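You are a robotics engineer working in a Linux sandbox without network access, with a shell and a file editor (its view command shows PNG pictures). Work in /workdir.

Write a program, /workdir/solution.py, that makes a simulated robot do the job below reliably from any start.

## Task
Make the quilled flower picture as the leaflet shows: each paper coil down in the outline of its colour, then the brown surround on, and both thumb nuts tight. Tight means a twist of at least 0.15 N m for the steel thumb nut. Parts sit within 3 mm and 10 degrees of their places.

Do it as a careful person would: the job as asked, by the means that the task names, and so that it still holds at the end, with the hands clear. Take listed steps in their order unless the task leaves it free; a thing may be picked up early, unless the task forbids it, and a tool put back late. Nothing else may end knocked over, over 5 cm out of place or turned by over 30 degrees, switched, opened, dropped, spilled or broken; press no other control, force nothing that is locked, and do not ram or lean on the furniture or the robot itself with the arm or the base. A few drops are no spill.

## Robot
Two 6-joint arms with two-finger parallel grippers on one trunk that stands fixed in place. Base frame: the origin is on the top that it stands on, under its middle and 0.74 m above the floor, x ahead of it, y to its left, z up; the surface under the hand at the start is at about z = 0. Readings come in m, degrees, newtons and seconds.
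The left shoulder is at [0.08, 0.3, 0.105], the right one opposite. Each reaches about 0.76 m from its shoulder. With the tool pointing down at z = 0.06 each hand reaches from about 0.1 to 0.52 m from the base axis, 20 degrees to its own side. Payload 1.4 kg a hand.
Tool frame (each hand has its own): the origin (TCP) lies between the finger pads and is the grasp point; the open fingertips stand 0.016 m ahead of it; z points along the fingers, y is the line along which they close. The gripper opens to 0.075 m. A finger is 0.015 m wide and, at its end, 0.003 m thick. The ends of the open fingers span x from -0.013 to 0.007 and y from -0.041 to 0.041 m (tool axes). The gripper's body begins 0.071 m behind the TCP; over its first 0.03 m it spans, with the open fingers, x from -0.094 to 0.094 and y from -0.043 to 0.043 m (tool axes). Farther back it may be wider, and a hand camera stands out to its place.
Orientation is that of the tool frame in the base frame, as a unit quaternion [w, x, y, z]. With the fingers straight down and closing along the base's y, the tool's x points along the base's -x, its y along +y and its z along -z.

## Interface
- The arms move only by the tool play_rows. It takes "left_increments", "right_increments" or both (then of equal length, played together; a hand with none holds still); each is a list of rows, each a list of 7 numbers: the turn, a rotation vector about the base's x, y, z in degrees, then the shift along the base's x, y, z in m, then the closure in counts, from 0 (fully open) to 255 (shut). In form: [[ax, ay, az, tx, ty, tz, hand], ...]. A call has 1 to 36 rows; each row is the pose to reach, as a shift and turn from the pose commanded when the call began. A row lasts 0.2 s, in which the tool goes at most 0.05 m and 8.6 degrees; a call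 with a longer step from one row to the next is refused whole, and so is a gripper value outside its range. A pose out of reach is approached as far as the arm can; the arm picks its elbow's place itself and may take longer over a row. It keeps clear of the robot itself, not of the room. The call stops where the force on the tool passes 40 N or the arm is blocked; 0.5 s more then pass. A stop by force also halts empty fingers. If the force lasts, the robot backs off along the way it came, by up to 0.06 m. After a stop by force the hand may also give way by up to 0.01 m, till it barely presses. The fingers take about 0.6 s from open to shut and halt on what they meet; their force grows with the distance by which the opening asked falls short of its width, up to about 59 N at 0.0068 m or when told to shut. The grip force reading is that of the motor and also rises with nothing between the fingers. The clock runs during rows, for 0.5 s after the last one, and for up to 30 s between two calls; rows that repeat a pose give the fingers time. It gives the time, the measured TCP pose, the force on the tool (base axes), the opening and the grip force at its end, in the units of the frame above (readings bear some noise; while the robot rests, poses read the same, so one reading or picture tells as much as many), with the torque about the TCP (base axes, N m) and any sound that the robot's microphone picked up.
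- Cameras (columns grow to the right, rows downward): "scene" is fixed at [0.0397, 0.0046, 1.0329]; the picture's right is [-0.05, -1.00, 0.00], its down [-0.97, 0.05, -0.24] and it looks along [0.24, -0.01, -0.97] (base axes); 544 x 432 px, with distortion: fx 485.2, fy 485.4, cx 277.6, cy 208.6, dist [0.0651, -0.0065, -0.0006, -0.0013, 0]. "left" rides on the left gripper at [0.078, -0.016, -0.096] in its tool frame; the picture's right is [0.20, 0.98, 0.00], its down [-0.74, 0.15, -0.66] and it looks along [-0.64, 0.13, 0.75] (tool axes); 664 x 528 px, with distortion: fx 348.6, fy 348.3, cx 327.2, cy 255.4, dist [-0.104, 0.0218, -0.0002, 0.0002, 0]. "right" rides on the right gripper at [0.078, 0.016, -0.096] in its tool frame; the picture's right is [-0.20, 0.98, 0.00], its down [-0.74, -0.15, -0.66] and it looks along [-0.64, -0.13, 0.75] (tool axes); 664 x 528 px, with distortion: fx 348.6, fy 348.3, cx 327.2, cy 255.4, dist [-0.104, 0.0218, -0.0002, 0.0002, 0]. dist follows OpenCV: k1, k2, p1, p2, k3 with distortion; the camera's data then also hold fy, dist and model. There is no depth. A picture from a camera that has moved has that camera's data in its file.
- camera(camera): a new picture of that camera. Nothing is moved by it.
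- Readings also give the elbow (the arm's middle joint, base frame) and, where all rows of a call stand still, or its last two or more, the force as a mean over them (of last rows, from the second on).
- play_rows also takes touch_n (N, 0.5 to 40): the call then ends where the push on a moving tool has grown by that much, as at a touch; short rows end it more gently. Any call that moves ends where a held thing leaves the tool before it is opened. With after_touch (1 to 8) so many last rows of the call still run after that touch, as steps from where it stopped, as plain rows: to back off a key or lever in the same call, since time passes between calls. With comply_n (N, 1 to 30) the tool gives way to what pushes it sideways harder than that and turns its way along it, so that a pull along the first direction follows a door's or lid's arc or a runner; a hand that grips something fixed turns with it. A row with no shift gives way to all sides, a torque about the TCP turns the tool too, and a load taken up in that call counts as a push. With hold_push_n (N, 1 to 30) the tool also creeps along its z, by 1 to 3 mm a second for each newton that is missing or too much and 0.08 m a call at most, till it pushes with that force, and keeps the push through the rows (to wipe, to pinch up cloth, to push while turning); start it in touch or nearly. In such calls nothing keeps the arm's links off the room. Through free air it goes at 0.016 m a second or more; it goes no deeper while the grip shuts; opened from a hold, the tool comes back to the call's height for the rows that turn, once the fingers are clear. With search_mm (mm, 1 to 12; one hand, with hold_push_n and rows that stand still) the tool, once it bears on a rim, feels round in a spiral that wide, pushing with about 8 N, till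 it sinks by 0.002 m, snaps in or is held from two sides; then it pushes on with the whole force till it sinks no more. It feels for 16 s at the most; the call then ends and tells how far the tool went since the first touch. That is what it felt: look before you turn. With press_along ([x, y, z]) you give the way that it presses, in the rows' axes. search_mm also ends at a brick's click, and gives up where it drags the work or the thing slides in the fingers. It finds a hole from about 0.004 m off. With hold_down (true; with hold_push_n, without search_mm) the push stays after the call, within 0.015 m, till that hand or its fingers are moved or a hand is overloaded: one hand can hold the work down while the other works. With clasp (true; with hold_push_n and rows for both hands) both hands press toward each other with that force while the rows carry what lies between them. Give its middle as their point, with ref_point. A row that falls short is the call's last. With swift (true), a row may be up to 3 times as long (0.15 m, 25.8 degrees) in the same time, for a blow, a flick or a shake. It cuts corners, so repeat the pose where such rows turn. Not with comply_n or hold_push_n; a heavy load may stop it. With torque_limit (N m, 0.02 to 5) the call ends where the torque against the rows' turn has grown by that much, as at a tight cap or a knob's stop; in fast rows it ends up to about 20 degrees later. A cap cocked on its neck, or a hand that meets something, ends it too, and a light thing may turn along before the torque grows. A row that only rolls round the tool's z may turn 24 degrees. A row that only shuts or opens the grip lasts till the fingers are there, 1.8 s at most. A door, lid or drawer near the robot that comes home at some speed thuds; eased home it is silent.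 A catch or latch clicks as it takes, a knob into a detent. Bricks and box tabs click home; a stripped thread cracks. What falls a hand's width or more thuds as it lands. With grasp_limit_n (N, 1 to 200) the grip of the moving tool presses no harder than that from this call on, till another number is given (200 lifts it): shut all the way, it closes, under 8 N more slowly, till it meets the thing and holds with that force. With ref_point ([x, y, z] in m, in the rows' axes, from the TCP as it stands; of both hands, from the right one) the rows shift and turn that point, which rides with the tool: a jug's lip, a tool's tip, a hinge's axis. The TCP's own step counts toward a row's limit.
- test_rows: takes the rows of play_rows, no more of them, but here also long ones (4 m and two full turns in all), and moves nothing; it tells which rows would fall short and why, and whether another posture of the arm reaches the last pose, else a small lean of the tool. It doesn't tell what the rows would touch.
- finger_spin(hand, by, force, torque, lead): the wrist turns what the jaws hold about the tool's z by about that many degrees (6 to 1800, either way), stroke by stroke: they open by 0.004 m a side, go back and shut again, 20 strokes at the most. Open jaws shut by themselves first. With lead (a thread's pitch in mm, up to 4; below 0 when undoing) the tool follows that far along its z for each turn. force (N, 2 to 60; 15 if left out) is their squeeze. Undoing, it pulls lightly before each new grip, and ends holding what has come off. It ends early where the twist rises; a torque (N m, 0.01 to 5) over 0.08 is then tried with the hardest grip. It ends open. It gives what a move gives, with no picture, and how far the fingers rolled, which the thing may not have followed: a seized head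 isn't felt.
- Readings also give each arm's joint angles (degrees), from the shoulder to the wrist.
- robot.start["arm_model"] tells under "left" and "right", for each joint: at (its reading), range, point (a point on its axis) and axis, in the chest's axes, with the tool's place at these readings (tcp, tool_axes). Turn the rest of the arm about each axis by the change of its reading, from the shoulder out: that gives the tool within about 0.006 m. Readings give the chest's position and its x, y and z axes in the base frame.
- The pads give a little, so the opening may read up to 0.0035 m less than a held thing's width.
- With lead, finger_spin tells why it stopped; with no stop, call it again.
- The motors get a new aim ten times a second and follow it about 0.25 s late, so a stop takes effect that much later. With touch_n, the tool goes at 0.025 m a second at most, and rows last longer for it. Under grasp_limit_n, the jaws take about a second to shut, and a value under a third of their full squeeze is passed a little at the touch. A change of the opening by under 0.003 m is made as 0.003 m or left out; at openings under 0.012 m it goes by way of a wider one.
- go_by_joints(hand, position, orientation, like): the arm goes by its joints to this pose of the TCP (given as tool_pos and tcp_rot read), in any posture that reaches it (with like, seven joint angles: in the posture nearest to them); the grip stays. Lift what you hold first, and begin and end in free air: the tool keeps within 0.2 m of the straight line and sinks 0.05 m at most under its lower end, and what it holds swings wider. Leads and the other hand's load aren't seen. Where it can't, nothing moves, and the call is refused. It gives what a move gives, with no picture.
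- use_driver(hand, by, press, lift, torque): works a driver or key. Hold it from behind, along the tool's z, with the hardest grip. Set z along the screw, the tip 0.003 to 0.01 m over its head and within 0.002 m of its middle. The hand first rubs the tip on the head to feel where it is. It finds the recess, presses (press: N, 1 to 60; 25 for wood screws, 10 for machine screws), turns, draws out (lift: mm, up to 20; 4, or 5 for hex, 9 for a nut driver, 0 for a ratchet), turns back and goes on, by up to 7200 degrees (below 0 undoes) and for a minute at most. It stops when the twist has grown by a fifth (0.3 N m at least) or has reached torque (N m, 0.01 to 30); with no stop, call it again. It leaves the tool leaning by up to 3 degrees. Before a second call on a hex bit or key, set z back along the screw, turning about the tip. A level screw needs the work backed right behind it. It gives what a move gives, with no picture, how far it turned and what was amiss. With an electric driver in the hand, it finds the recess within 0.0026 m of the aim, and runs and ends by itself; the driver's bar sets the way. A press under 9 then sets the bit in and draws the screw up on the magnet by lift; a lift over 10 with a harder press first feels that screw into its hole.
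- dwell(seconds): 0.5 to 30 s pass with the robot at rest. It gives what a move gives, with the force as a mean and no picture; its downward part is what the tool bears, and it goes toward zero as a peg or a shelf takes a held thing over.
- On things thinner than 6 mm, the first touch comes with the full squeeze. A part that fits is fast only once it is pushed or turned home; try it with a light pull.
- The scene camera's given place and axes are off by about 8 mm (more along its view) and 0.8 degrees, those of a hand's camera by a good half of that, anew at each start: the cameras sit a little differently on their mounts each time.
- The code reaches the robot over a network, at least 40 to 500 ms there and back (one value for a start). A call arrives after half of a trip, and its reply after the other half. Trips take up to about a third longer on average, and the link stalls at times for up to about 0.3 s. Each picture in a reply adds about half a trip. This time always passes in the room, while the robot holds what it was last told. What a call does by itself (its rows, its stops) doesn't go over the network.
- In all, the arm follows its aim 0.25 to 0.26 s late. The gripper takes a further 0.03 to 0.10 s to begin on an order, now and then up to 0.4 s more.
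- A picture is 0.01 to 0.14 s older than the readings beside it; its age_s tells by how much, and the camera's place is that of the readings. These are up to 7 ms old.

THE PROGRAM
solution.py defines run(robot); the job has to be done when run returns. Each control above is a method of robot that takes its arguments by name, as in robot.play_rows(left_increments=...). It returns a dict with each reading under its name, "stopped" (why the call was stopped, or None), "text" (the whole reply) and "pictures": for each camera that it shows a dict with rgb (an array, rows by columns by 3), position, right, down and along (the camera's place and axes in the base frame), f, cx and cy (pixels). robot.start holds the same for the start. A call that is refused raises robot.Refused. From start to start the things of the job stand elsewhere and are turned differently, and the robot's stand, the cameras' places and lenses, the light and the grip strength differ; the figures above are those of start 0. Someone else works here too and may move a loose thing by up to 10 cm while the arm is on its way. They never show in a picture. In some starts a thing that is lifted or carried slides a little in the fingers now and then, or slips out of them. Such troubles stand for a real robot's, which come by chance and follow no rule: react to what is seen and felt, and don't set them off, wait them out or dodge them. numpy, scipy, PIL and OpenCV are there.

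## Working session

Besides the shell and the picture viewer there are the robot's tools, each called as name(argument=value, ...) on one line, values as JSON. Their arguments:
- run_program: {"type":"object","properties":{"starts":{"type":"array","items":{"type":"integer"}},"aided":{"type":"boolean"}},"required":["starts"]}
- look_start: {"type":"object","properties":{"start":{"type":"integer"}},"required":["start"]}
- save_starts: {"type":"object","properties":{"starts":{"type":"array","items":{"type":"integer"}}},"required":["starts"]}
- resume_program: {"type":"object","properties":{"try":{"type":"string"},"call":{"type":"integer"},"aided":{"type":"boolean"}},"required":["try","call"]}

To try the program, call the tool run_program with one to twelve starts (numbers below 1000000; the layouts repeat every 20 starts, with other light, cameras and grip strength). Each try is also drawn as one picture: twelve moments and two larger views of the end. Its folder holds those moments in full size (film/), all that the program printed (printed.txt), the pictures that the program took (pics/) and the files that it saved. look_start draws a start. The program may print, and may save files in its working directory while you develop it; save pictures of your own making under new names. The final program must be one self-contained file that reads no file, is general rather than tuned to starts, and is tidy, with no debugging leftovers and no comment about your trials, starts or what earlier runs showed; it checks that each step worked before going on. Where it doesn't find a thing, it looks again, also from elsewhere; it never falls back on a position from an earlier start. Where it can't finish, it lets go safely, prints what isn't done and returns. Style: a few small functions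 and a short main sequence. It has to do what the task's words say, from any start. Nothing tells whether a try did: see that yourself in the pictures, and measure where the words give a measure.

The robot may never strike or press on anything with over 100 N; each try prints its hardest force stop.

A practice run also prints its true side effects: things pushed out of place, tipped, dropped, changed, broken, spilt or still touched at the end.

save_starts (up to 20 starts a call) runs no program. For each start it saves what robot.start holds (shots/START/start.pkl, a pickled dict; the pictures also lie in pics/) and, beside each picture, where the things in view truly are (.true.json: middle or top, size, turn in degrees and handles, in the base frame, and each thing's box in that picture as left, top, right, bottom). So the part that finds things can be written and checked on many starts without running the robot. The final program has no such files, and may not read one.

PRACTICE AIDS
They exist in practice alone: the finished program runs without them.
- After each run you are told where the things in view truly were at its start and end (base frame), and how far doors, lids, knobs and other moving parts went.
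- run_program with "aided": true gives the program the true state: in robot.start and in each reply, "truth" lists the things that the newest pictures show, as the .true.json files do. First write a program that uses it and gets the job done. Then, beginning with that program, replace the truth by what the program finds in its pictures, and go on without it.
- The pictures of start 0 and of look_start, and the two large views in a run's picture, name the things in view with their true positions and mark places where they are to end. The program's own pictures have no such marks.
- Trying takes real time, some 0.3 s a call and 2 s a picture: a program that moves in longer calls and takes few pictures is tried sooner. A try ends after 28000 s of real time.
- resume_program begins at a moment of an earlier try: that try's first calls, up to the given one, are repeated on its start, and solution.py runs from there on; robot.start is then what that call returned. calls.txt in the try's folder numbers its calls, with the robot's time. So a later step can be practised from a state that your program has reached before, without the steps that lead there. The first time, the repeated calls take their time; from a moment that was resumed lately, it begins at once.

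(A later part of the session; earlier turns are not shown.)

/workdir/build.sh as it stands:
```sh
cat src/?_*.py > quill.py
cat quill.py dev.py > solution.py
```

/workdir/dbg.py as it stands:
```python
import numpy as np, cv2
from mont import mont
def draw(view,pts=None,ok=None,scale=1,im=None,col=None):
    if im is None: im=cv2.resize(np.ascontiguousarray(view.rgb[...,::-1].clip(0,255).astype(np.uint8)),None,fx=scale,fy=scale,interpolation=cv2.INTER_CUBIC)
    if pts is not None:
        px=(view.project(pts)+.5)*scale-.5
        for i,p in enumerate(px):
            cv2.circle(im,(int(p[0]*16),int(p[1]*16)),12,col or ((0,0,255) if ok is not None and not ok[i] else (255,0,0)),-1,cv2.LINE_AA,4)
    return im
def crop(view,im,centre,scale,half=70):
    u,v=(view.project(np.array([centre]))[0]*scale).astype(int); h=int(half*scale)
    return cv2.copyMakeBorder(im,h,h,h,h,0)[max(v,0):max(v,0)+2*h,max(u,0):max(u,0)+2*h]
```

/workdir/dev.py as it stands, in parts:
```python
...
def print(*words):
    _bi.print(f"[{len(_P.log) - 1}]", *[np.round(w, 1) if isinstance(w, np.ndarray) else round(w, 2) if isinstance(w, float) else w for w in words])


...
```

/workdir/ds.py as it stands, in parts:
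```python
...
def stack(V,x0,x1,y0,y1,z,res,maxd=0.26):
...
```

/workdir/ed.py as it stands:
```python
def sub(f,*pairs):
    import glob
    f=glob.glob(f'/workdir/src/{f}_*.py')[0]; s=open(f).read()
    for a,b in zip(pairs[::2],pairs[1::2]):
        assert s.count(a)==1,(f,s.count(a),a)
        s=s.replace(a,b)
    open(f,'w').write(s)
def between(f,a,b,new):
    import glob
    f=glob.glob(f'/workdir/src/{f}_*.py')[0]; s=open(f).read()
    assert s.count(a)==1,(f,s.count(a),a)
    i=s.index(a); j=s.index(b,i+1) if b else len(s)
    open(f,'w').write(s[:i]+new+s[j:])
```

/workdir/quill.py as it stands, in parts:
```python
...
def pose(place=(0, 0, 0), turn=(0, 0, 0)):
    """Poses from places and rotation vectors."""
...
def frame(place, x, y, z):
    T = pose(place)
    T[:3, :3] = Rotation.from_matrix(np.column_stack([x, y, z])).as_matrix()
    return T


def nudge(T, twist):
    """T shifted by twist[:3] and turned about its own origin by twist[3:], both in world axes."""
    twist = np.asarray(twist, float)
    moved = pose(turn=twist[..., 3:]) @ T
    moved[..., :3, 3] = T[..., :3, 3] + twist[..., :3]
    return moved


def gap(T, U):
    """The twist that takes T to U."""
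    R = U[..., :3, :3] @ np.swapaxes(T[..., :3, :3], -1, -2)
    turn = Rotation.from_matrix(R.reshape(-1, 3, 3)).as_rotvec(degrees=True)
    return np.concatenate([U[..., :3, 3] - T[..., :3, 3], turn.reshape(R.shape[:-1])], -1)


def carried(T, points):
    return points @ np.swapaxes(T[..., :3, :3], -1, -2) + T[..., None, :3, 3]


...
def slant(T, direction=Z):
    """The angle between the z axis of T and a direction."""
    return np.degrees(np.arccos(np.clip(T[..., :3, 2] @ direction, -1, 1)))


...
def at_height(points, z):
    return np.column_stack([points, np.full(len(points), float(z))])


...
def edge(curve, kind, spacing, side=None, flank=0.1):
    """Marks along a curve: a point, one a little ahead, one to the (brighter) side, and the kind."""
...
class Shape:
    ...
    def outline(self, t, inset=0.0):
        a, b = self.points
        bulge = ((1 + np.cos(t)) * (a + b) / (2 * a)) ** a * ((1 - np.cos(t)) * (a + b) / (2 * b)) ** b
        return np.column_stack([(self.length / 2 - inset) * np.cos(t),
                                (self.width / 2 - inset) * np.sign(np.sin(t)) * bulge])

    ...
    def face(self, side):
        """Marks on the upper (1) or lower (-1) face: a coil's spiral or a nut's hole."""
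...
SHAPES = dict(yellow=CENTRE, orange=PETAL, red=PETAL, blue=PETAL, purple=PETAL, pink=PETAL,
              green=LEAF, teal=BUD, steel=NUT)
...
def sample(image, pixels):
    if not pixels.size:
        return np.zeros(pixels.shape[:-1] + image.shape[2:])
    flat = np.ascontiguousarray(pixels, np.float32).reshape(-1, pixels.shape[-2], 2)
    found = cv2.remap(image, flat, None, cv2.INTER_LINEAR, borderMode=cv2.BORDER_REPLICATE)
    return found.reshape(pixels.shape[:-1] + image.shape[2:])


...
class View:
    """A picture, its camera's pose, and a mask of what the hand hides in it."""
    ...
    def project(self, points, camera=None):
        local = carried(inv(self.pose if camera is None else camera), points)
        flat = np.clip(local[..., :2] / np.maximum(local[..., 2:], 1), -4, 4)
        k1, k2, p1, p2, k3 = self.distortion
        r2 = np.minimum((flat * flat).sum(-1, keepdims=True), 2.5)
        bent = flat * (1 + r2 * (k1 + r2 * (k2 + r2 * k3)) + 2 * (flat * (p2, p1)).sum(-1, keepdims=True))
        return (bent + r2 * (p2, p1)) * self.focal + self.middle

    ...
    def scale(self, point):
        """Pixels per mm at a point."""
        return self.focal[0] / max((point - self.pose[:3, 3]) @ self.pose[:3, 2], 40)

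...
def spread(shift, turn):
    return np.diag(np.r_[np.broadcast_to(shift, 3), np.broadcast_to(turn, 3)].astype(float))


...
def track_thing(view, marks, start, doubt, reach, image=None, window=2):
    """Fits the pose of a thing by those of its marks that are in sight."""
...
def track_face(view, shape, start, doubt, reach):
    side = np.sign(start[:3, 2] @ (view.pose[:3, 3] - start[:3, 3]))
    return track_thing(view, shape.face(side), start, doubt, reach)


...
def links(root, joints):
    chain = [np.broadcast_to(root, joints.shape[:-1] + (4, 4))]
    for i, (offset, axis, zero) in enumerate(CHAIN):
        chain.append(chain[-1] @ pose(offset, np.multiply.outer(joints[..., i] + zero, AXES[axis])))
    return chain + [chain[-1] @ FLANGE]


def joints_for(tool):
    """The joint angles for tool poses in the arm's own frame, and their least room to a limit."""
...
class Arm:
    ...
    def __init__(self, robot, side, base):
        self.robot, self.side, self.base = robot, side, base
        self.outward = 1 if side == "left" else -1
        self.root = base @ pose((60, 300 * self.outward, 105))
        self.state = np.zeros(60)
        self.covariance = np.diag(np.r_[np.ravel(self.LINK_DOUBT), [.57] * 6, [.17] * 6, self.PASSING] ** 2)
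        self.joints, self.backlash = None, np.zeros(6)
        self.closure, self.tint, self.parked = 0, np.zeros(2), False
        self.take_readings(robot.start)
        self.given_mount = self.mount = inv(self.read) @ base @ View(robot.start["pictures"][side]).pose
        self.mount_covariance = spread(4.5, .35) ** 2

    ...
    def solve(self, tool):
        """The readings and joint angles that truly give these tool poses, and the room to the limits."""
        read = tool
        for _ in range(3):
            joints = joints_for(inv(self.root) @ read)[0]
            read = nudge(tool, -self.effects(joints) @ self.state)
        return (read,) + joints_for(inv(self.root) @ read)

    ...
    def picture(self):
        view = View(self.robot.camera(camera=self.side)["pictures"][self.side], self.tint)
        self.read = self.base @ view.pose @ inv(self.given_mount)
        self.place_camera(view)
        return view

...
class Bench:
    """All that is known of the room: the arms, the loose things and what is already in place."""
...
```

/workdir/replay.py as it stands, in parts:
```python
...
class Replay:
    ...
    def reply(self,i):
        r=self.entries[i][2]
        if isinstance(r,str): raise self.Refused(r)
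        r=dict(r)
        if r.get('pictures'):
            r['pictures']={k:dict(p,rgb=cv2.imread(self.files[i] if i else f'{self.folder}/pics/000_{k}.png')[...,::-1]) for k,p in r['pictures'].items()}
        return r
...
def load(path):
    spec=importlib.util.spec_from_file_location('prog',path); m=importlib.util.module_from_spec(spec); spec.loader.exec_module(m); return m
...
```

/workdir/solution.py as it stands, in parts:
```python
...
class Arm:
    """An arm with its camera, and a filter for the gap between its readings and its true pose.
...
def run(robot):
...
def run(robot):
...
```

View /workdir/v/a.png

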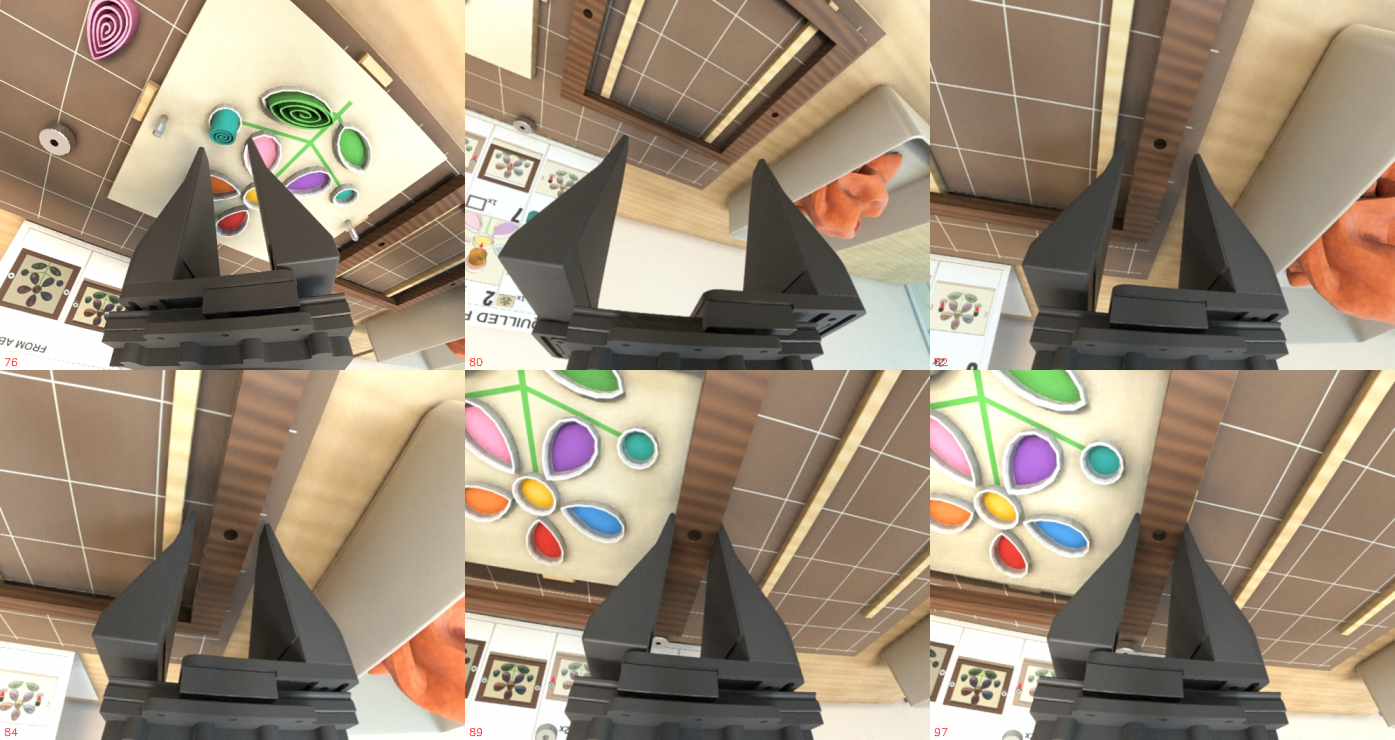

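```bash
cd /workdir && cat > t33.py <<'EOF'
import pickle, sys, numpy as np, quill as q
from scipy.spatial.transform import Rotation as R
np.set_printoptions(suppress=True,linewidth=220,precision=2)
def series(folder,side):
    L=pickle.load(open(folder+'/log.pkl','rb')); root=q.pose((60,300*(1 if side=='left' else -1),105)); out=[]
    def read(r):
        w,x,y,z=r[side+'_tcp_rot']; return q.pose(1000*np.array(r[side+'_tool_pos']),R.from_quat([x,y,z,w]).as_rotvec(degrees=True))
    def J(r):
        j=np.delete(r[side+'_joint angles'],2)
        return j*(-1,1,1,1,-1,-1)+(0,0,0,0,180,0) if side=='left' else j
    cmd=read(L[0][2])
    for i,(n,k,r) in enumerate(L):
        if n=='play_rows' and side+'_increments' in k and isinstance(r,dict):
            rows=np.array(k[side+'_increments']); C=q.nudge(cmd,np.c_[rows[:,3:6]*1000,rows[:,:3]])
            path=q.joints_for(np.linalg.inv(root)@np.r_[cmd[None],C])[0]; cmd=C[-1]
            rd=read(r); out.append((i,path,q.joints_for(np.linalg.inv(root)@rd)[0],q.gap(cmd,rd),np.array(r[side+'_ft_force']),J(r)))
            if r['stopped']: cmd=rd
    return out
if __name__=='__main__':
    S=series(sys.argv[1],sys.argv[2]); last=None
    for i,path,rd,g,f,j in S:
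        if int(sys.argv[3])<=i<=int(sys.argv[4]):
            print(i,'dcmd',path[-1]-path[0],'dread',rd-last if last is not None else None,'err',rd-path[-1],g[:3].round(1))
        last=rd
EOF
python t33.py runs/011_start4 left 50 100; python t33.py runs/011_start10 left 128 156
```

```text
53 dcmd [-34.66  19.71 -21.52  -0.78  -3.32  38.38] dread [-34.35  20.08 -21.8   -0.4   -2.92  38.12] err [ 0.21 -0.01  0.    0.15  0.27 -0.09] [-0.8 -0.3  0. ]
54 dcmd [-36.47  20.91 -22.7   -0.99  -3.4   40.8 ] dread [-36.73  20.75 -22.54  -1.09  -3.64  40.44] err [-0.06 -0.17  0.17  0.05  0.03 -0.46] [-1.2 -0.5  0.4]
55 dcmd [-30.26  17.53 -19.01  -0.75  -2.67  34.15] dread [-30.1   17.58 -18.56  -1.45  -2.56  34.58] err [ 0.11 -0.12  0.62 -0.64  0.14 -0.03] [ 0.7  0.2 -1.8]
57 dcmd [ 0.82  2.87  2.86 -2.65  0.08  0.73] dread [ 0.81  2.55  3.11 -2.63 -0.09  0.89] err [ 0.1  -0.44  0.87 -0.62 -0.02  0.13] [ 0.2  0.9 -0.2]
59 dcmd [ 0.18  0.22  2.42 -2.54  0.02  0.1 ] dread [ 0.05  0.54  1.81 -2.1  -0.04 -0.07] err [-0.03 -0.12  0.25 -0.17 -0.08 -0.05] [-0.1  0.1 -0.1]
60 dcmd [0. 0. 0. 0. 0. 0.] dread [ 0.02  0.15 -0.23  0.08  0.    0.02] err [-0.01  0.03  0.03 -0.1  -0.08 -0.03] [ 0.3 -0.  -0.3]
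62 dcmd [-29.02 -18.05  23.18   0.07  -0.19 -29.59] dread [-28.96 -18.    22.87   0.23  -0.16 -29.34] err [ 0.05  0.09 -0.29  0.06 -0.05  0.21] [ 0.9 -0.7  0.6]
64 dcmd [ 0.27 -0.2   2.54 -2.21  0.06  0.46] dread [ 0.13 -0.38  3.04 -2.43 -0.04 -0.04] err [-0.09 -0.09  0.21 -0.17 -0.14 -0.29] [-0.4  0.1 -0.1]
66 dcmd [ 0.06  0.35  0.34 -0.57  0.01 -0.05] dread [ 0.23  0.69 -0.29 -0.18  0.19  0.11] err [ 0.08  0.25 -0.41  0.23  0.04 -0.13] [ 0.6 -0.3  0. ]
68 dcmd [ 0.06  0.08 -0.05  0.06  0.01 -0.05] dread [ 0.02  0.04  0.01 -0.04 -0.   -0.13] err [ 0.04  0.21 -0.36  0.13  0.04 -0.21] [ 0.5 -0.6  0. ]
70 dcmd [-0.01  0.33  1.5  -1.74  0.    0.01] dread [-0.03 -0.28  1.59 -1.46 -0.21  0.12] err [ 0.02 -0.4  -0.26  0.4  -0.18 -0.09] [0.5 0.4 4.1]
72 dcmd [0. 0. 0. 0. 0. 0.] dread [-0.08  0.01 -0.07  0.16 -0.13  0.01] err [-0.06 -0.38 -0.33  0.56 -0.31 -0.08] [0.2 0.5 4.5]
73 dcmd [-0.01 -0.85 -6.5   7.29 -0.18  0.07] dread [ 0.27 -0.24 -6.07  6.77  0.15  0.09] err [ 0.22  0.22  0.09  0.05  0.02 -0.06] [ 0.9  1.6 -1.9]
75 dcmd [ 32.82 -22.81  16.09  -1.99   4.79 -42.88] dread [ 32.57 -23.02  15.99  -1.91   4.58 -42.93] err [-0.02  0.02 -0.    0.13 -0.19 -0.11] [-0.3  0.6  0.1]
76 dcmd [ 29.15 -19.75  13.88  -2.13   4.18 -38.11] dread [ 29.18 -19.86  13.91  -2.16   4.41 -37.68] err [ 0.01 -0.09  0.03  0.1   0.03  0.33] [-0.6  0.2  0.2]
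78 dcmd [ 17.91  23.72   1.86 -11.02   0.52  21.04] dread [ 18.05  23.51   1.73 -10.92   0.6   20.63] err [ 0.15 -0.3  -0.1   0.2   0.11 -0.07] [-0.2  0.4  1.9]
80 dcmd [-0.33  1.27  2.95 -4.05 -0.21 -0.01] dread [-0.28  1.57  2.53 -3.77 -0.1   0.17] err [ 0.19 -0.   -0.52  0.47  0.22  0.11] [0.7 0.7 2.1]
82 dcmd [0. 0. 0. 0. 0. 0.] dread [ 0.1   0.15 -0.01 -0.03 -0.04 -0.01] err [ 0.3   0.15 -0.53  0.44  0.18  0.1 ] [0.5 1.3 1.4]
83 dcmd [ 0.57 -1.52 -6.91  8.82  1.13  0.5 ] dread [ 0.38 -1.7  -5.98  7.76  0.57  0.28] err [ 0.11 -0.03  0.39 -0.62 -0.38 -0.12] [ 0.1  1.7 -1.7]
85 dcmd [-43.03   6.79  -9.15   3.65   1.94 -43.62] dread [-43.13   6.78  -9.73   4.51   1.63 -43.41] err [ 0.01 -0.03 -0.18  0.24 -0.68  0.09] [0.7 2.  0.7]
87 dcmd [ 0.89  3.19 -2.54  1.58  1.53  0.53] dread [ 0.8   3.16 -2.43  1.48  1.25  0.11] err [-0.07 -0.06 -0.06  0.14 -0.96 -0.33] [0.6 2.  0.2]
90 dcmd [ 0.23 -0.35  0.41 -0.07  0.41  0.1 ] dread [ 0.12  0.    0.22 -0.06  0.19  0.02] err [-0.18  0.29 -0.25  0.15 -1.18 -0.41] [ 1.2  1.8 -1.2]
93 dcmd [-0.51 -0.68  0.37 -0.29 -0.86 -0.36] dread [-0.1  -0.9   0.7  -0.47 -0.19  0.09] err [ 0.23  0.07  0.07 -0.02 -0.51  0.04] [ 0.9  2.6 -0.9]
96 dcmd [-0.07 -3.27  4.25 -2.89  1.53  0.49] dread [-0.26 -3.26  4.23 -2.82  1.28  0.4 ] err [ 0.04  0.08  0.05  0.04 -0.76 -0.04] [ 0.6  2.3 -1. ]
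99 dcmd [-0.91 -1.37  1.21 -0.92 -1.36 -0.65] dread [-0.91 -1.53  1.5  -0.94 -1.03 -0.63] err [ 0.03 -0.08  0.34  0.03 -0.43 -0.03] [-0.9  2.  -1. ]
128 dcmd [ 0.14  0.31 -0.73  0.5  -0.11  0.09] dread [ 0.12  0.37 -0.47  0.51 -0.04  0.01] err [-0.05 -0.18  0.16  0.96  0.03 -0.15] [-4.4  1.8  0.6]
131 dcmd [ 0.32  0.78 -1.17  0.74  0.04  0.1 ] dread [ 0.26  0.83 -1.08  0.3  -0.09  0.15] err [-0.11 -0.13  0.25  0.53 -0.1  -0.1 ] [-3.2  1.2 -0.2]
134 dcmd [ 0.23 -0.16 -0.06  0.14  0.13  0.05] dread [ 0.09  0.14 -0.28 -0.06 -0.1   0.09] err [-0.25  0.17  0.03  0.33 -0.33 -0.06] [-1.8  0.3 -1. ]
137 dcmd [-0.06 -1.06  1.14 -0.65  0.14  0.02] dread [ 0.03 -1.15  1.38 -1.   -0.01 -0.09] err [-0.16  0.08  0.27 -0.03 -0.48 -0.18] [-1.   0.9 -1.7]
140 dcmd [-0.16 -0.42  0.3  -0.12  0.11 -0.  ] dread [-0.15 -0.33  0.11 -0.03 -0.01 -0.03] err [-0.15  0.17  0.08  0.06 -0.6  -0.2 ] [-0.3  1.  -1.4]
143 dcmd [-0.19 -0.13  0.    0.2   0.05 -0.04] dread [-0.06  0.03 -0.03  0.1   0.05 -0.06] err [-0.01  0.32  0.05 -0.04 -0.61 -0.22] [ 0.6  1.4 -2.1]
146 dcmd [-0.08 -0.07 -0.04  0.15  0.11  0.04] dread [-0.05 -0.09 -0.23  0.33  0.02  0.41] err [ 0.02  0.31 -0.14  0.13 -0.7   0.15] [ 1.   2.  -1.3]
149 dcmd [-0.04 -0.12  0.16 -0.05  0.06 -0.04] dread [-0.17  0.02 -0.05  0.03 -0.01 -0.06] err [-0.12  0.45 -0.35  0.21 -0.77  0.13] [ 1.2  1.2 -1.2]
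152 dcmd [-0.03 -0.16  0.24 -0.12  0.04 -0.11] dread [ 0.17 -0.35  0.52 -0.23  0.36 -0.08] err [ 0.08  0.25 -0.07  0.11 -0.44  0.16] [ 0.6  1.8 -1.2]
155 dcmd [0. 0. 0. 0. 0. 0.] dread [-0.01  0.04 -0.13  0.14  0.15 -0.02] err [ 0.07  0.3  -0.2   0.24 -0.29  0.14] [ 0.4  1.3 -0.8]
156 dcmd [ 0.22 -0.89 -9.16 10.04  0.15  0.2 ] dread [ 0.16 -0.86 -9.14  9.95  0.12  0.15] err [ 0.01  0.33 -0.18  0.15 -0.33  0.09] [ 0.7  0.8 -1.1]
```

```bash
cd /workdir && cat > t34.py <<'EOF'
from replay import *
import io,contextlib
folder=sys.argv[1]; a,b=int(sys.argv[2]),int(sys.argv[3])
m=load(folder+'/solution.py'); r=Replay(folder,b); out=[]
np.set_printoptions(suppress=True,linewidth=220,precision=2)
old=m.Arm.play
def play(self,reads,**o):
    aim,read,tool=self.aim,self.read,self.tool; old(self,reads,**o)
    if r.i>=a: out.append((r.i,self.side,'aim-read',m.gap(read,aim)[:3],'step',m.gap(aim,reads[-1])[:3],'read-target',m.gap(reads[-1],self.read)[:3],'pass',self.state[54:57],'tool',self.tool[:3,3]))
m.Arm.play=play
oldp=m.Arm.picture
def picture(self):
    read=self.read; v=oldp(self)
    if r.i>=a: out.append((r.i,'   picture moved read by',m.gap(read,self.read)))
    return v
m.Arm.picture=picture
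try:
    with contextlib.redirect_stdout(io.StringIO()): m.run(r)
except Done: pass
for o in out: print(*o)
EOF
python t34.py runs/011_start4 52 72
```

```text
52 right aim-read [ 0.32 -1.05 -0.58] step [-128.06 -256.81   -8.43] read-target [ 0.89  1.55 -1.5 ] pass [ 0.  0. -0.] tool [-166.9  -504.58  153.32]
53 left aim-read [0.11 0.48 0.16] step [149.48  12.78   2.62] read-target [-0.56 -0.38 -0.08] pass [-0.48 -0.36  0.5 ] tool [-52.88 441.71 160.02]
54 left aim-read [0.39 0.26 0.06] step [ 185.37 -152.19  -25.79] read-target [-0.8  -0.54  0.33] pass [-0.48 -0.36  0.5 ] tool [137.77 292.71 135.49]
55 left aim-read [ 0.56  0.38 -0.23] step [  38.35 -259.21  -42.09] read-target [ 1.33  0.33 -1.98] pass [-0.48 -0.36  0.5 ] tool [183.44  33.13  89.52]
56    picture moved read by [-1.82  1.57 -0.09  0.05  0.02  0.01]
57 left aim-read [ 0.89 -1.81  1.48] step [  2.76   6.46 -36.94] read-target [0.43 0.96 0.25] pass [-0.48 -0.36  0.5 ] tool [186.82  38.96  53.75]
58    picture moved read by [-1.95  1.45 -0.18  0.   -0.   -0.03]
59 left aim-read [ 1.65 -2.12  0.  ] step [  1.46   0.84 -12.52] read-target [-0.06 -0.18  0.3 ] pass [-0.48 -0.36  0.5 ] tool [187.6   37.87  42.02]
60 left aim-read [ 0.04  0.12 -0.21] step [0. 0. 0.] read-target [ 0.36 -0.23  0.01] pass [-0.48 -0.36  0.5 ] tool [187.79  37.92  41.48]
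61    picture moved read by [-1.99  1.6  -0.02  0.01 -0.   -0.05]
62 left aim-read [ 1.74 -1.44  0.01] step [-212.84 -102.94   36.6 ] read-target [ 0.9  -0.81  0.9 ] pass [-0.48 -0.36  0.5 ] tool [-23.39 -66.57  76.8 ]
63    picture moved read by [-2.15  1.56 -0.07 -0.09 -0.02 -0.03]
64 left aim-read [ 1.52 -0.99 -0.56] step [ 0.67  2.59 -9.74] read-target [-0.7   0.25 -0.13] pass [-0.48 -0.36  0.5 ] tool [-24.99 -65.04  66.73]
65    picture moved read by [-2.    1.36 -0.06  0.03  0.07 -0.03]
66 left aim-read [ 2.5  -1.53  0.15] step [ 0.54 -0.19 -3.96] read-target [ 0.56 -0.25  0.07] pass [-0.48 -0.36  0.5 ] tool [-23.7  -65.67  63.36]
67    picture moved read by [-1.58  1.46  0.15 -0.09 -0.05  0.  ]
68 left aim-read [ 1.19 -1.29 -0.2 ] step [ 0.26  0.37 -0.3 ] read-target [ 0.23 -0.44  0.05] pass [-0.48 -0.36  0.5 ] tool [-24.04 -65.94  62.25]
69    picture moved read by [-1.6   1.5   0.03 -0.05 -0.01 -0.12]
70 left aim-read [ 1.44 -1.2  -0.07] step [-0.13  0.01 -8.84] read-target [0.2  0.68 4.07] pass [-0.48 -0.36  0.5 ] tool [-23.94 -64.84  57.85]
71    picture moved read by [-1.88  1.55 -0.13  0.07 -0.03 -0.04]
72 left aim-read [ 1.74 -2.02 -2.72] step [0. 0. 0.] read-target [-0.16  0.58  3.25] pass [-0.48 -0.36  0.5 ] tool [-24.43 -64.87  59.02]
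```

```bash
cd /workdir && cat > t35.py <<'EOF'
import pickle, sys, numpy as np, quill as q
from scipy.spatial.transform import Rotation as R
np.set_printoptions(suppress=True,linewidth=220,precision=2)
for folder in 'runs/011_start4','runs/011_start2','runs/011_start7','runs/011_start10':
  L=pickle.load(open(folder+'/log.pkl','rb'))
  if folder.endswith('4'): print([list(r) for n,k,r in L if n=='camera'][0])
  for side in 'left','right':
    def read(r):
        w,x,y,z=r[side+'_tcp_rot']; return q.pose(1000*np.array(r[side+'_tool_pos']),R.from_quat([x,y,z,w]).as_rotvec(degrees=True))
    A=[];B=[];M=[];FK=[]
    for n,k,r in L:
        if not isinstance(r,dict): continue
        if side+'_tcp_rot' in r:
            T=read(r); j=np.delete(r[side+'_joint angles'],2)
            if side=='left': j=j*(-1,1,1,1,-1,-1)+(0,0,0,0,180,0)
        if r.get('pictures') and side in r['pictures']:
            p=r['pictures'][side]; C=q.frame(1000*np.array(p['position']),p['right'],p['down'],p['along'])
            A.append(np.c_[T[:3,:3],np.eye(3)]); B.append(C[:3,3]-T[:3,3]); M.append(np.linalg.inv(T)@C)
            FK.append(q.gap(q.links(q.pose((60,300*(1 if side=='left' else -1),105)),j)[-1],T))
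    A=np.vstack(A);B=np.hstack(B); x=np.linalg.solve(A.T@A+1e-3*np.diag([0,0,0,1,1,1]),A.T@B)
    print(folder,side,len(M),'mount',x[:3],'bias',x[3:],'res',(A@x-B).reshape(-1,3).std(0),'rot',q.gap(M[0],np.array(M))[:,3:].std(0),'read-FK',np.mean(FK,0)[:3],np.std(FK,0)[:3])
EOF
python t35.py
```

```text
['stopped', 'text', 'taken', 'truth', 'pictures']
runs/011_start4 left 28 mount [ 78.28 -16.23 -96.49] bias [-0.56  1.04 -0.1 ] res [0.16 0.17 0.17] rot [0.05 0.05 0.04] read-FK [-0.11 -0.02  0.18] [0.2  0.23 0.23]
runs/011_start4 right 15 mount [ 78.45  16.23 -96.34] bias [-0.25  1.05  0.36] res [0.17 0.14 0.17] rot [0.05 0.04 0.03] read-FK [-0.11 -0.02  0.12] [0.2  0.2  0.33]
runs/011_start2 left 17 mount [ 78.23 -16.15 -96.68] bias [-0.86 -0.23 -0.19] res [0.2  0.17 0.19] rot [0.06 0.04 0.03] read-FK [-0.01  0.11  0.1 ] [0.17 0.17 0.14]
runs/011_start2 right 25 mount [ 78.14  16.24 -96.33] bias [-0.77  0.04  0.28] res [0.23 0.17 0.14] rot [0.06 0.05 0.05] read-FK [-0.06 -0.02  0.15] [0.2  0.21 0.29]
runs/011_start7 left 55 mount [ 78.23 -16.21 -96.4 ] bias [ 0.28 -1.06  0.02] res [0.19 0.21 0.2 ] rot [0.05 0.06 0.04] read-FK [-0.05  0.09  0.11] [0.2  0.21 0.23]
runs/011_start7 right 4 mount [ 78.1   16.21 -96.28] bias [-0.19 -0.9   0.35] res [0.11 0.11 0.11] rot [0.05 0.05 0.05] read-FK [-0.   -0.33 -0.02] [0.29 0.18 0.2 ]
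runs/011_start10 left 34 mount [ 78.29 -16.26 -96.04] bias [0.97 0.25 0.36] res [0.19 0.18 0.18] rot [0.04 0.04 0.04] read-FK [-0.1   0.02  0.07] [0.21 0.24 0.25]
runs/011_start10 right 22 mount [ 78.18  16.21 -96.7 ] bias [ 0.78 -0.   -0.04] res [0.16 0.15 0.17] rot [0.05 0.04 0.04] read-FK [-0.07 -0.02  0.09] [0.22 0.23 0.25]
```

```bash
cd /workdir && python - <<'EOF'
from ed import *
sub('c','''        self.read = self.base @ view.pose @ inv(self.given_mount)
''','','self.given_mount = self.mount =','self.mount =')
EOF
sh build.sh; cat > t36.py <<'EOF'
from t23 import *
import quill as q, pickle, os
np.set_printoptions(suppress=True,linewidth=200,precision=2)
# close views of coils that rest on a known level: collect (colour, picture, camera pose, fitted pose)
out=[]
for folder in sys.argv[1:]:
    m=load(folder+'/solution.py'); r=Replay(folder); import io,contextlib
    oldl=m.Bench.look; last={}
    def look(self,arm,without=None):
        v=oldl(self,arm,without); last.update(pose=v.pose.copy(),i=r.i,hidden=v.hidden.copy()); return v
    m.Bench.look=look
    oldo=m.Bench.observe
    def observe(self,arm,thing):
        oldo(self,arm,thing); out.append((folder,last['i'],thing.colour,list(r.reply(last['i'])['pictures'].values())[0],last['pose'],thing.pose.copy(),last['hidden']))
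    m.Bench.observe=observe
    try:
        with contextlib.redirect_stdout(io.StringIO()): m.run(r)
    except Done: pass
pickle.dump(out,open('v/coils.pkl','wb')); print(len(out),[o[2] for o in out])
EOF
python t36.py runs/011_start{2,4,7,10} runs/007_start{3,4,6,10}; cat > t37.py <<'EOF'
from t23 import *
import quill as q, pickle
np.set_printoptions(suppress=True,linewidth=200,precision=2)
D=pickle.load(open('v/coils.pkl','rb')); ims=[]
for colour in 'green','teal':
  n=0
  for folder,i,c,pic,P,T,hid in D:
    v=q.View(pic); v.pose=P; s=q.SHAPES[c]
    if c!=colour or v.scale(T[:3,3])<2.4: continue
    f=q.track_face(v,s,T,q.spread((2,2,.01),(.01,.01,10)),3); T=f.pose
    k=12 if c=='green' else 20; hx,hy=s.length/2+3,s.width/2+3
    xs,ys=np.arange(-hx,hx,1/k),np.arange(hy,-hy,-1/k)
    pts=np.stack(np.broadcast_arrays(xs[None],ys[:,None],8.5),-1)
    im=np.ascontiguousarray((q.sample(v.rgb,v.project(q.carried(T,pts.reshape(-1,3)).reshape(pts.shape)))*1.4)[...,::-1].clip(0,255).astype(np.uint8))
    for p in s.face(1)[:,0]: cv2.circle(im,(int((p[0]+hx)*k),int((hy-p[1])*k)),2,(0,0,255),-1)
    cv2.putText(im,f'{f.score:.2f}',(3,14),0,.5,(255,255,255),1)
    n+=1
    if n<=(4 if c=='green' else 3): ims.append(im)
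a=np.vstack([np.hstack(ims[:2]),np.hstack(ims[2:4])]); b=np.hstack(ims[4:7]); b=cv2.resize(b,(a.shape[1],b.shape[0]*a.shape[1]//b.shape[1]))
cv2.imwrite('v/a.png',np.vstack([a,b]))
EOF
python t37.py
```

```text
Traceback (most recent call last):
  File "/workdir/t36.py", line 7, in <module>
    m=load(folder+'/solution.py'); r=Replay(folder); import io,contextlib
                                     ~~~~~~^^^^^^^^
  File "/workdir/replay.py", line 7, in __init__
    self.folder=folder; self.entries=pickle.load(open(folder+'/log.pkl','rb')); self.i=0; self.stop=stop
                                                 ~~~~^^^^^^^^^^^^^^^^^^^^^^^^
FileNotFoundError: [Errno 2] No such file or directory: 'runs/007_start3/log.pkl'
Traceback (most recent call last):
  File "/workdir/t37.py", line 4, in <module>
    D=pickle.load(open('v/coils.pkl','rb')); ims=[]
                  ~~~~^^^^^^^^^^^^^^^^^^^^
FileNotFoundError: [Errno 2] No such file or directory: 'v/coils.pkl'
```

View /workdir/v/a.png

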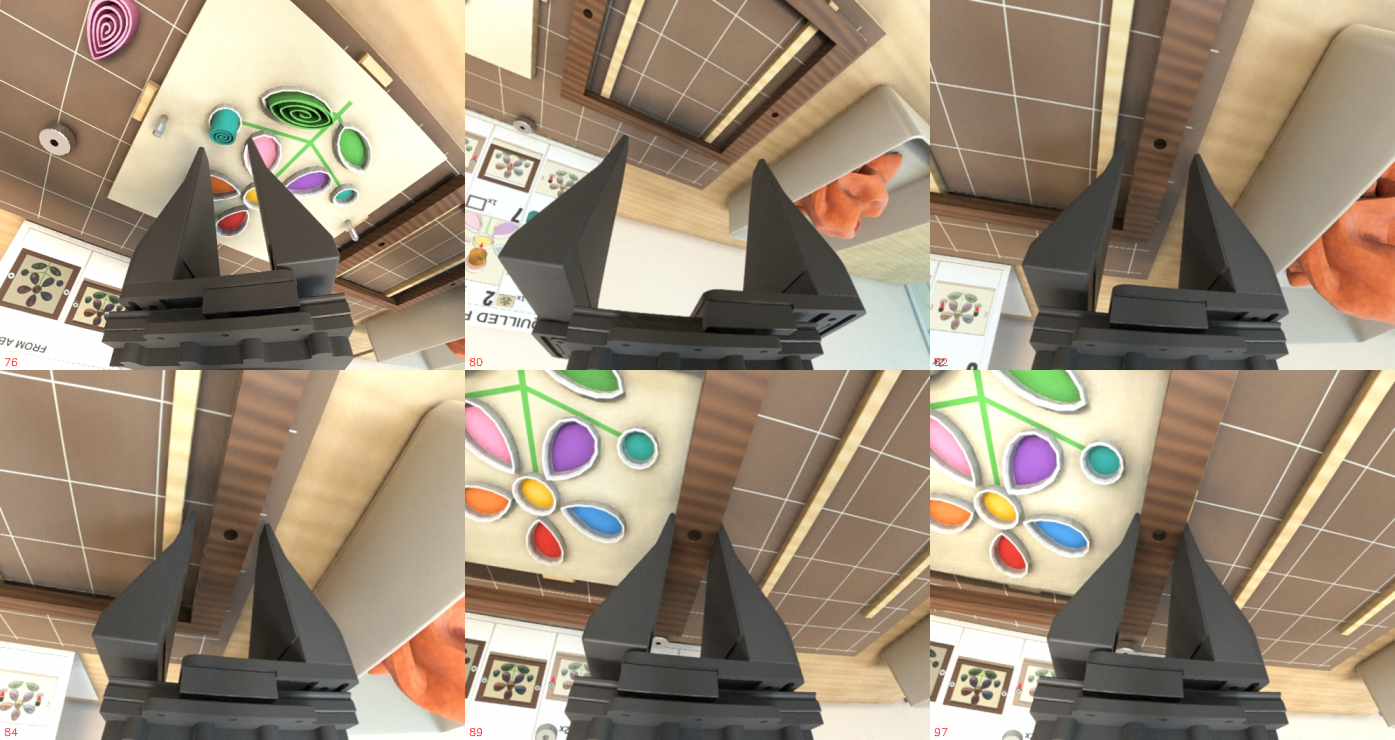

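```bash
cd /workdir && ls runs/*/log.pkl; python t36.py runs/011_start{2,4,7,10} runs/009_start{2,3,6,7} && python t37.py
```

```text
runs/003_start0/log.pkl
runs/004_start0/log.pkl
runs/005_start0/log.pkl
runs/005_start12/log.pkl
runs/005_start7/log.pkl
runs/005_start9/log.pkl
runs/006_start12/log.pkl
runs/009_start2/log.pkl
runs/009_start3/log.pkl
runs/009_start6/log.pkl
runs/009_start7/log.pkl
runs/010_start3/log.pkl
runs/010_start8/log.pkl
runs/011_start10/log.pkl
runs/011_start2/log.pkl
runs/011_start4/log.pkl
runs/011_start7/log.pkl
67 ['green', 'green', 'teal', 'teal', 'teal', 'teal', 'green', 'green', 'teal', 'teal', 'teal', 'green', 'green', 'teal', 'teal', 'teal', 'teal', 'green', 'green', 'teal', 'teal', 'orange', 'orange', 'steel', 'steel', 'steel', 'steel', 'steel', 'steel', 'steel', 'steel', 'steel', 'steel', 'steel', 'orange', 'orange', 'steel', 'steel', 'steel', 'steel', 'steel', 'steel', 'steel', 'steel', 'steel', 'steel', 'orange', 'orange', 'orange', 'orange', 'orange', 'orange', 'orange', 'orange', 'orange', 'orange', 'steel', 'steel', 'steel', 'steel', 'steel', 'steel', 'steel', 'orange', 'orange', 'orange', 'orange']Traceback (most recent call last):
  File "/workdir/t37.py", line 19, in <module>
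    a=np.vstack([np.hstack(ims[:2]),np.hstack(ims[2:4])]); b=np.hstack(ims[4:7]); b=cv2.resize(b,(a.shape[1],b.shape[0]*a.shape[1]//b.shape[1]))
                                    ~~~~~~~~~^^^^^^^^^^
    return _nx.concatenate(arrs, 1, dtype=dtype, casting=casting)
           ~~~~~~~~~~~~~~~^^^^^^^^^^^^^^^^^^^^^^^^^^^^^^^^^^^^^^^
ValueError: need at least one array to concatenate
```

View /workdir/v/a.png

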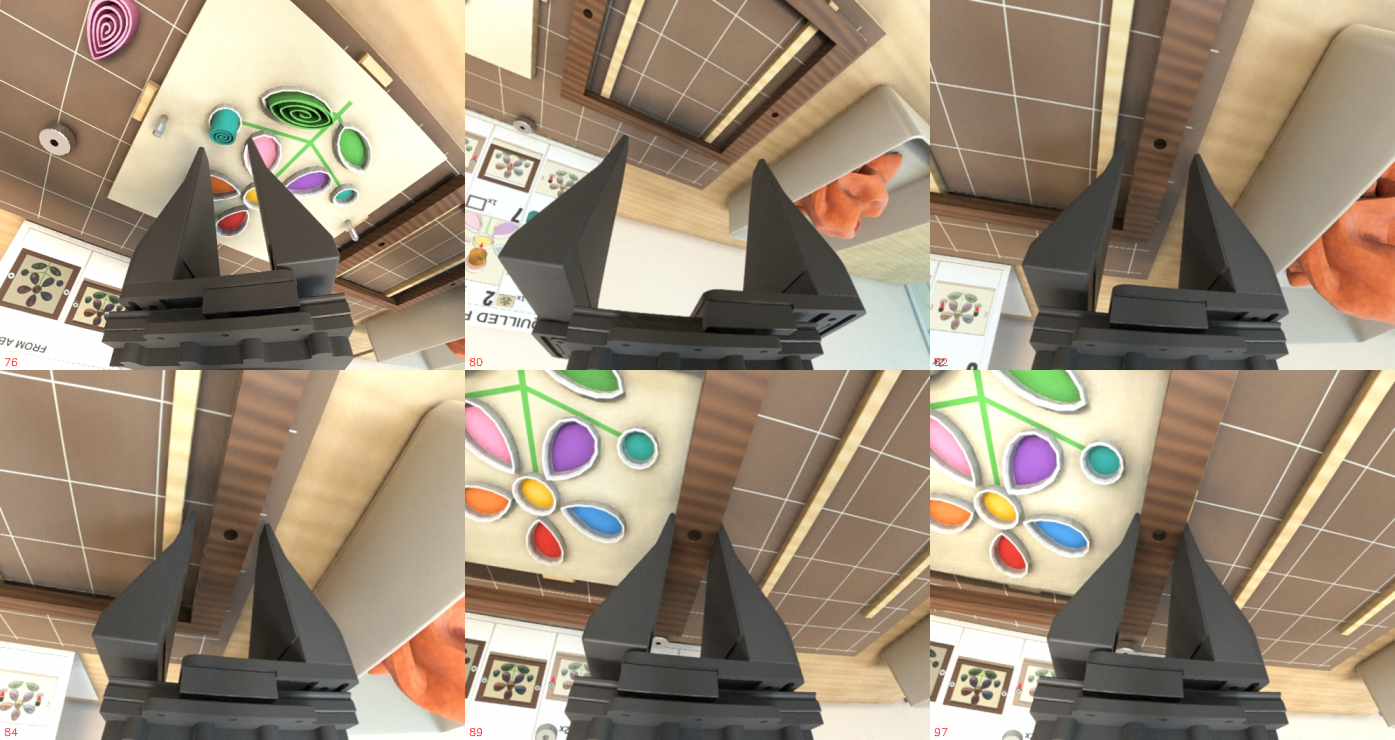

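```bash
cd /workdir && rm v/a.png; sed -i 's/<2.4: continue/<2.15: continue/' t37.py && python t37.py && ls v/a.png
```

```text
v/a.png
```

View /workdir/v/a.png

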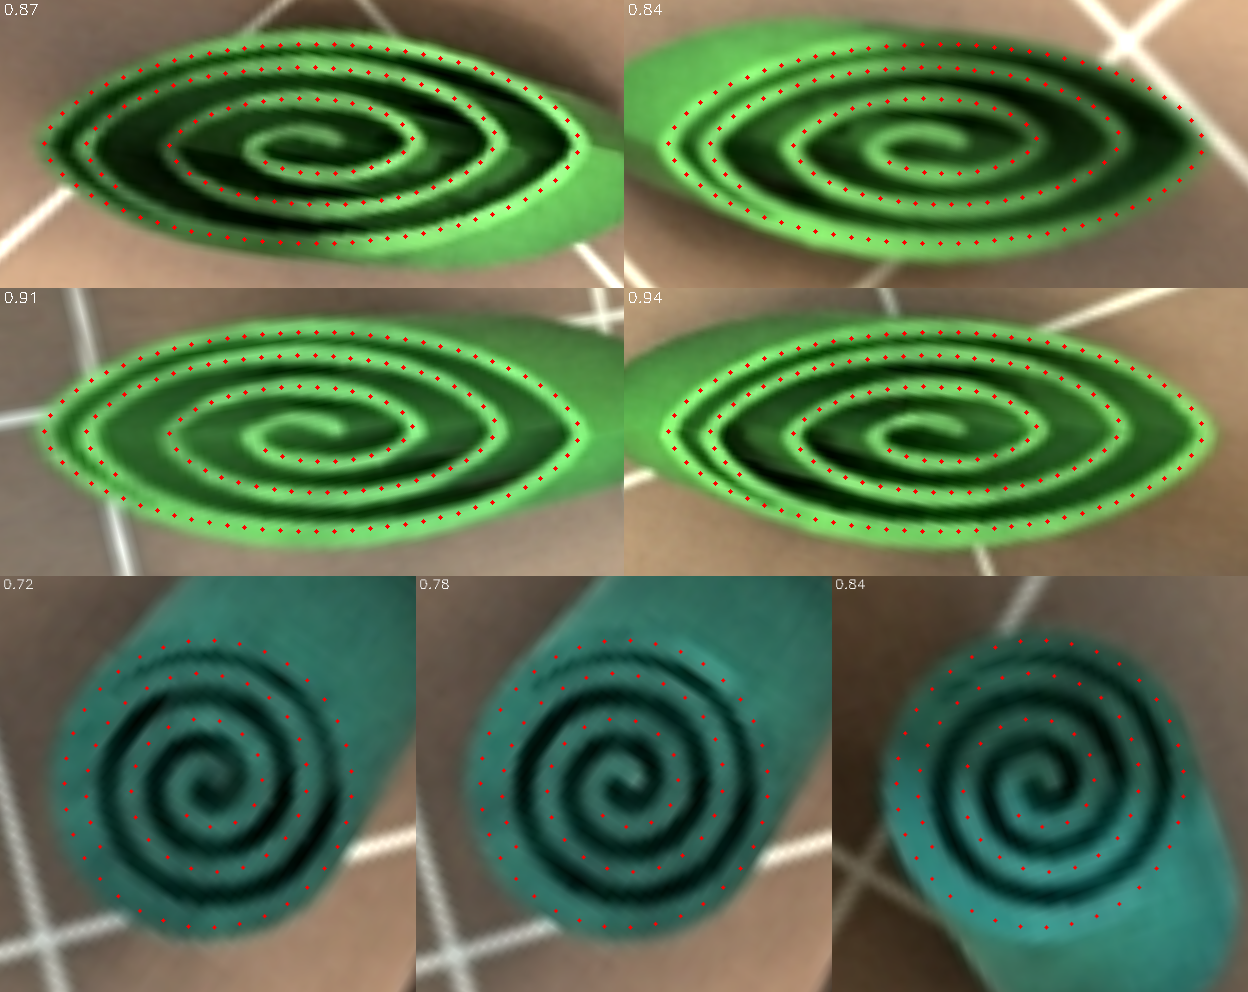

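```bash
cd /workdir && cat > t38.py <<'EOF'
from t23 import *
import quill as q, pickle
np.set_printoptions(suppress=True,linewidth=200,precision=2)
D=pickle.load(open('v/coils.pkl','rb'))
def face(s,inset,outer,inner=.06):
    z,lap=8.5,np.linspace(0,2*np.pi,100)
    t=np.linspace(.6,s.turns-.4,400)
    spiral=s.outline(s.phase+2*np.pi*t,inset)*(inner+(1-inner)*t/s.turns)[:,None]
    return np.vstack([q.edge(q.at_height(c,z),q.BRIGHT_LINE,1.5,flank=.9) for c in ([spiral,s.outline(lap,outer)] if outer is not None else [spiral])])
for colour in 'green','teal','orange':
  for inset,outer,inner in (.7,.7,.06),(.7,None,.06),(.55,None,.06),(.4,None,.06),(.5,.5,.06),(.4,.4,.06),(.6,.6,.08),(.6,None,.08),(.55,.55,.1):
    R=[]
    for folder,i,c,pic,P,T,hid in D:
        if c!=colour or q.slant(T)>5: continue
        v=q.View(pic); v.pose=P; s=q.SHAPES[c]
        if v.scale(T[:3,3])<1.6: continue
        lev=min((8.5,24.5),key=lambda z:abs(z-T[2,3])); T=q.pose((T[0,3],T[1,3],lev),q.gap(np.eye(4),T)[5]*q.Z) if abs(q.gap(np.eye(4),T)[5])<170 else T
        f=q.track_thing(v,face(s,inset,outer,inner),T,q.spread((2,2,.01),(.01,.01,10)),3)
        g=q.track_thing(v,face(s,inset,outer,inner),f.pose,q.spread(4,8),3); R.append((f.score,g.pose[2,3]-lev,q.slant(g.pose)))
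    R=np.array(R); print(colour,inset,outer,inner,len(R),'score %.2f dz %.1f +- %.1f tilt %.1f'%(R[:,0].mean(),R[:,1].mean(),R[:,1].std(),R[:,2].mean()))
EOF
python t38.py
```

```text
green 0.7 0.7 0.06 8 score 0.90 dz 4.9 +- 1.2 tilt 6.2
green 0.7 None 0.06 8 score 1.00 dz 4.1 +- 0.8 tilt 4.9
green 0.55 None 0.06 8 score 1.00 dz 2.2 +- 0.7 tilt 4.5
green 0.4 None 0.06 8 score 1.00 dz 0.3 +- 0.8 tilt 4.1
green 0.5 0.5 0.06 8 score 0.94 dz 2.4 +- 1.3 tilt 6.5
green 0.4 0.4 0.06 8 score 0.94 dz 1.3 +- 1.3 tilt 6.7
green 0.6 0.6 0.08 8 score 0.93 dz 2.4 +- 0.7 tilt 6.3
green 0.6 None 0.08 8 score 1.00 dz 1.3 +- 0.4 tilt 4.2
green 0.55 0.55 0.1 8 score 0.93 dz 1.5 +- 1.6 tilt 8.0
teal 0.7 0.7 0.06 13 score 0.82 dz 1.1 +- 1.6 tilt 2.5
teal 0.7 None 0.06 13 score 0.94 dz 0.9 +- 1.0 tilt 3.0
teal 0.55 None 0.06 13 score 0.93 dz -0.1 +- 1.2 tilt 2.8
teal 0.4 None 0.06 13 score 0.87 dz -0.3 +- 1.6 tilt 4.0
teal 0.5 0.5 0.06 13 score 0.76 dz -1.0 +- 2.3 tilt 2.5
teal 0.4 0.4 0.06 13 score 0.74 dz -1.6 +- 2.5 tilt 3.1
teal 0.6 0.6 0.08 13 score 0.77 dz -0.3 +- 1.7 tilt 3.3
teal 0.6 None 0.08 13 score 0.93 dz 0.6 +- 1.6 tilt 2.6
teal 0.55 0.55 0.1 13 score 0.76 dz -0.4 +- 1.8 tilt 2.4
orange 0.7 0.7 0.06 8 score 0.94 dz -0.3 +- 1.0 tilt 3.6
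orange 0.7 None 0.06 8 score 0.99 dz -1.7 +- 0.3 tilt 2.2
orange 0.55 None 0.06 8 score 0.99 dz -3.5 +- 0.4 tilt 2.6
orange 0.4 None 0.06 8 score 0.98 dz -5.1 +- 0.5 tilt 3.2
orange 0.5 0.5 0.06 8 score 0.93 dz -2.5 +- 1.2 tilt 4.2
orange 0.4 0.4 0.06 8 score 0.91 dz -3.6 +- 1.3 tilt 4.5
orange 0.6 0.6 0.08 8 score 0.94 dz -2.8 +- 1.1 tilt 3.9
orange 0.6 None 0.08 8 score 0.99 dz -4.2 +- 0.5 tilt 2.3
orange 0.55 0.55 0.1 8 score 0.91 dz -4.4 +- 1.0 tilt 4.3
```

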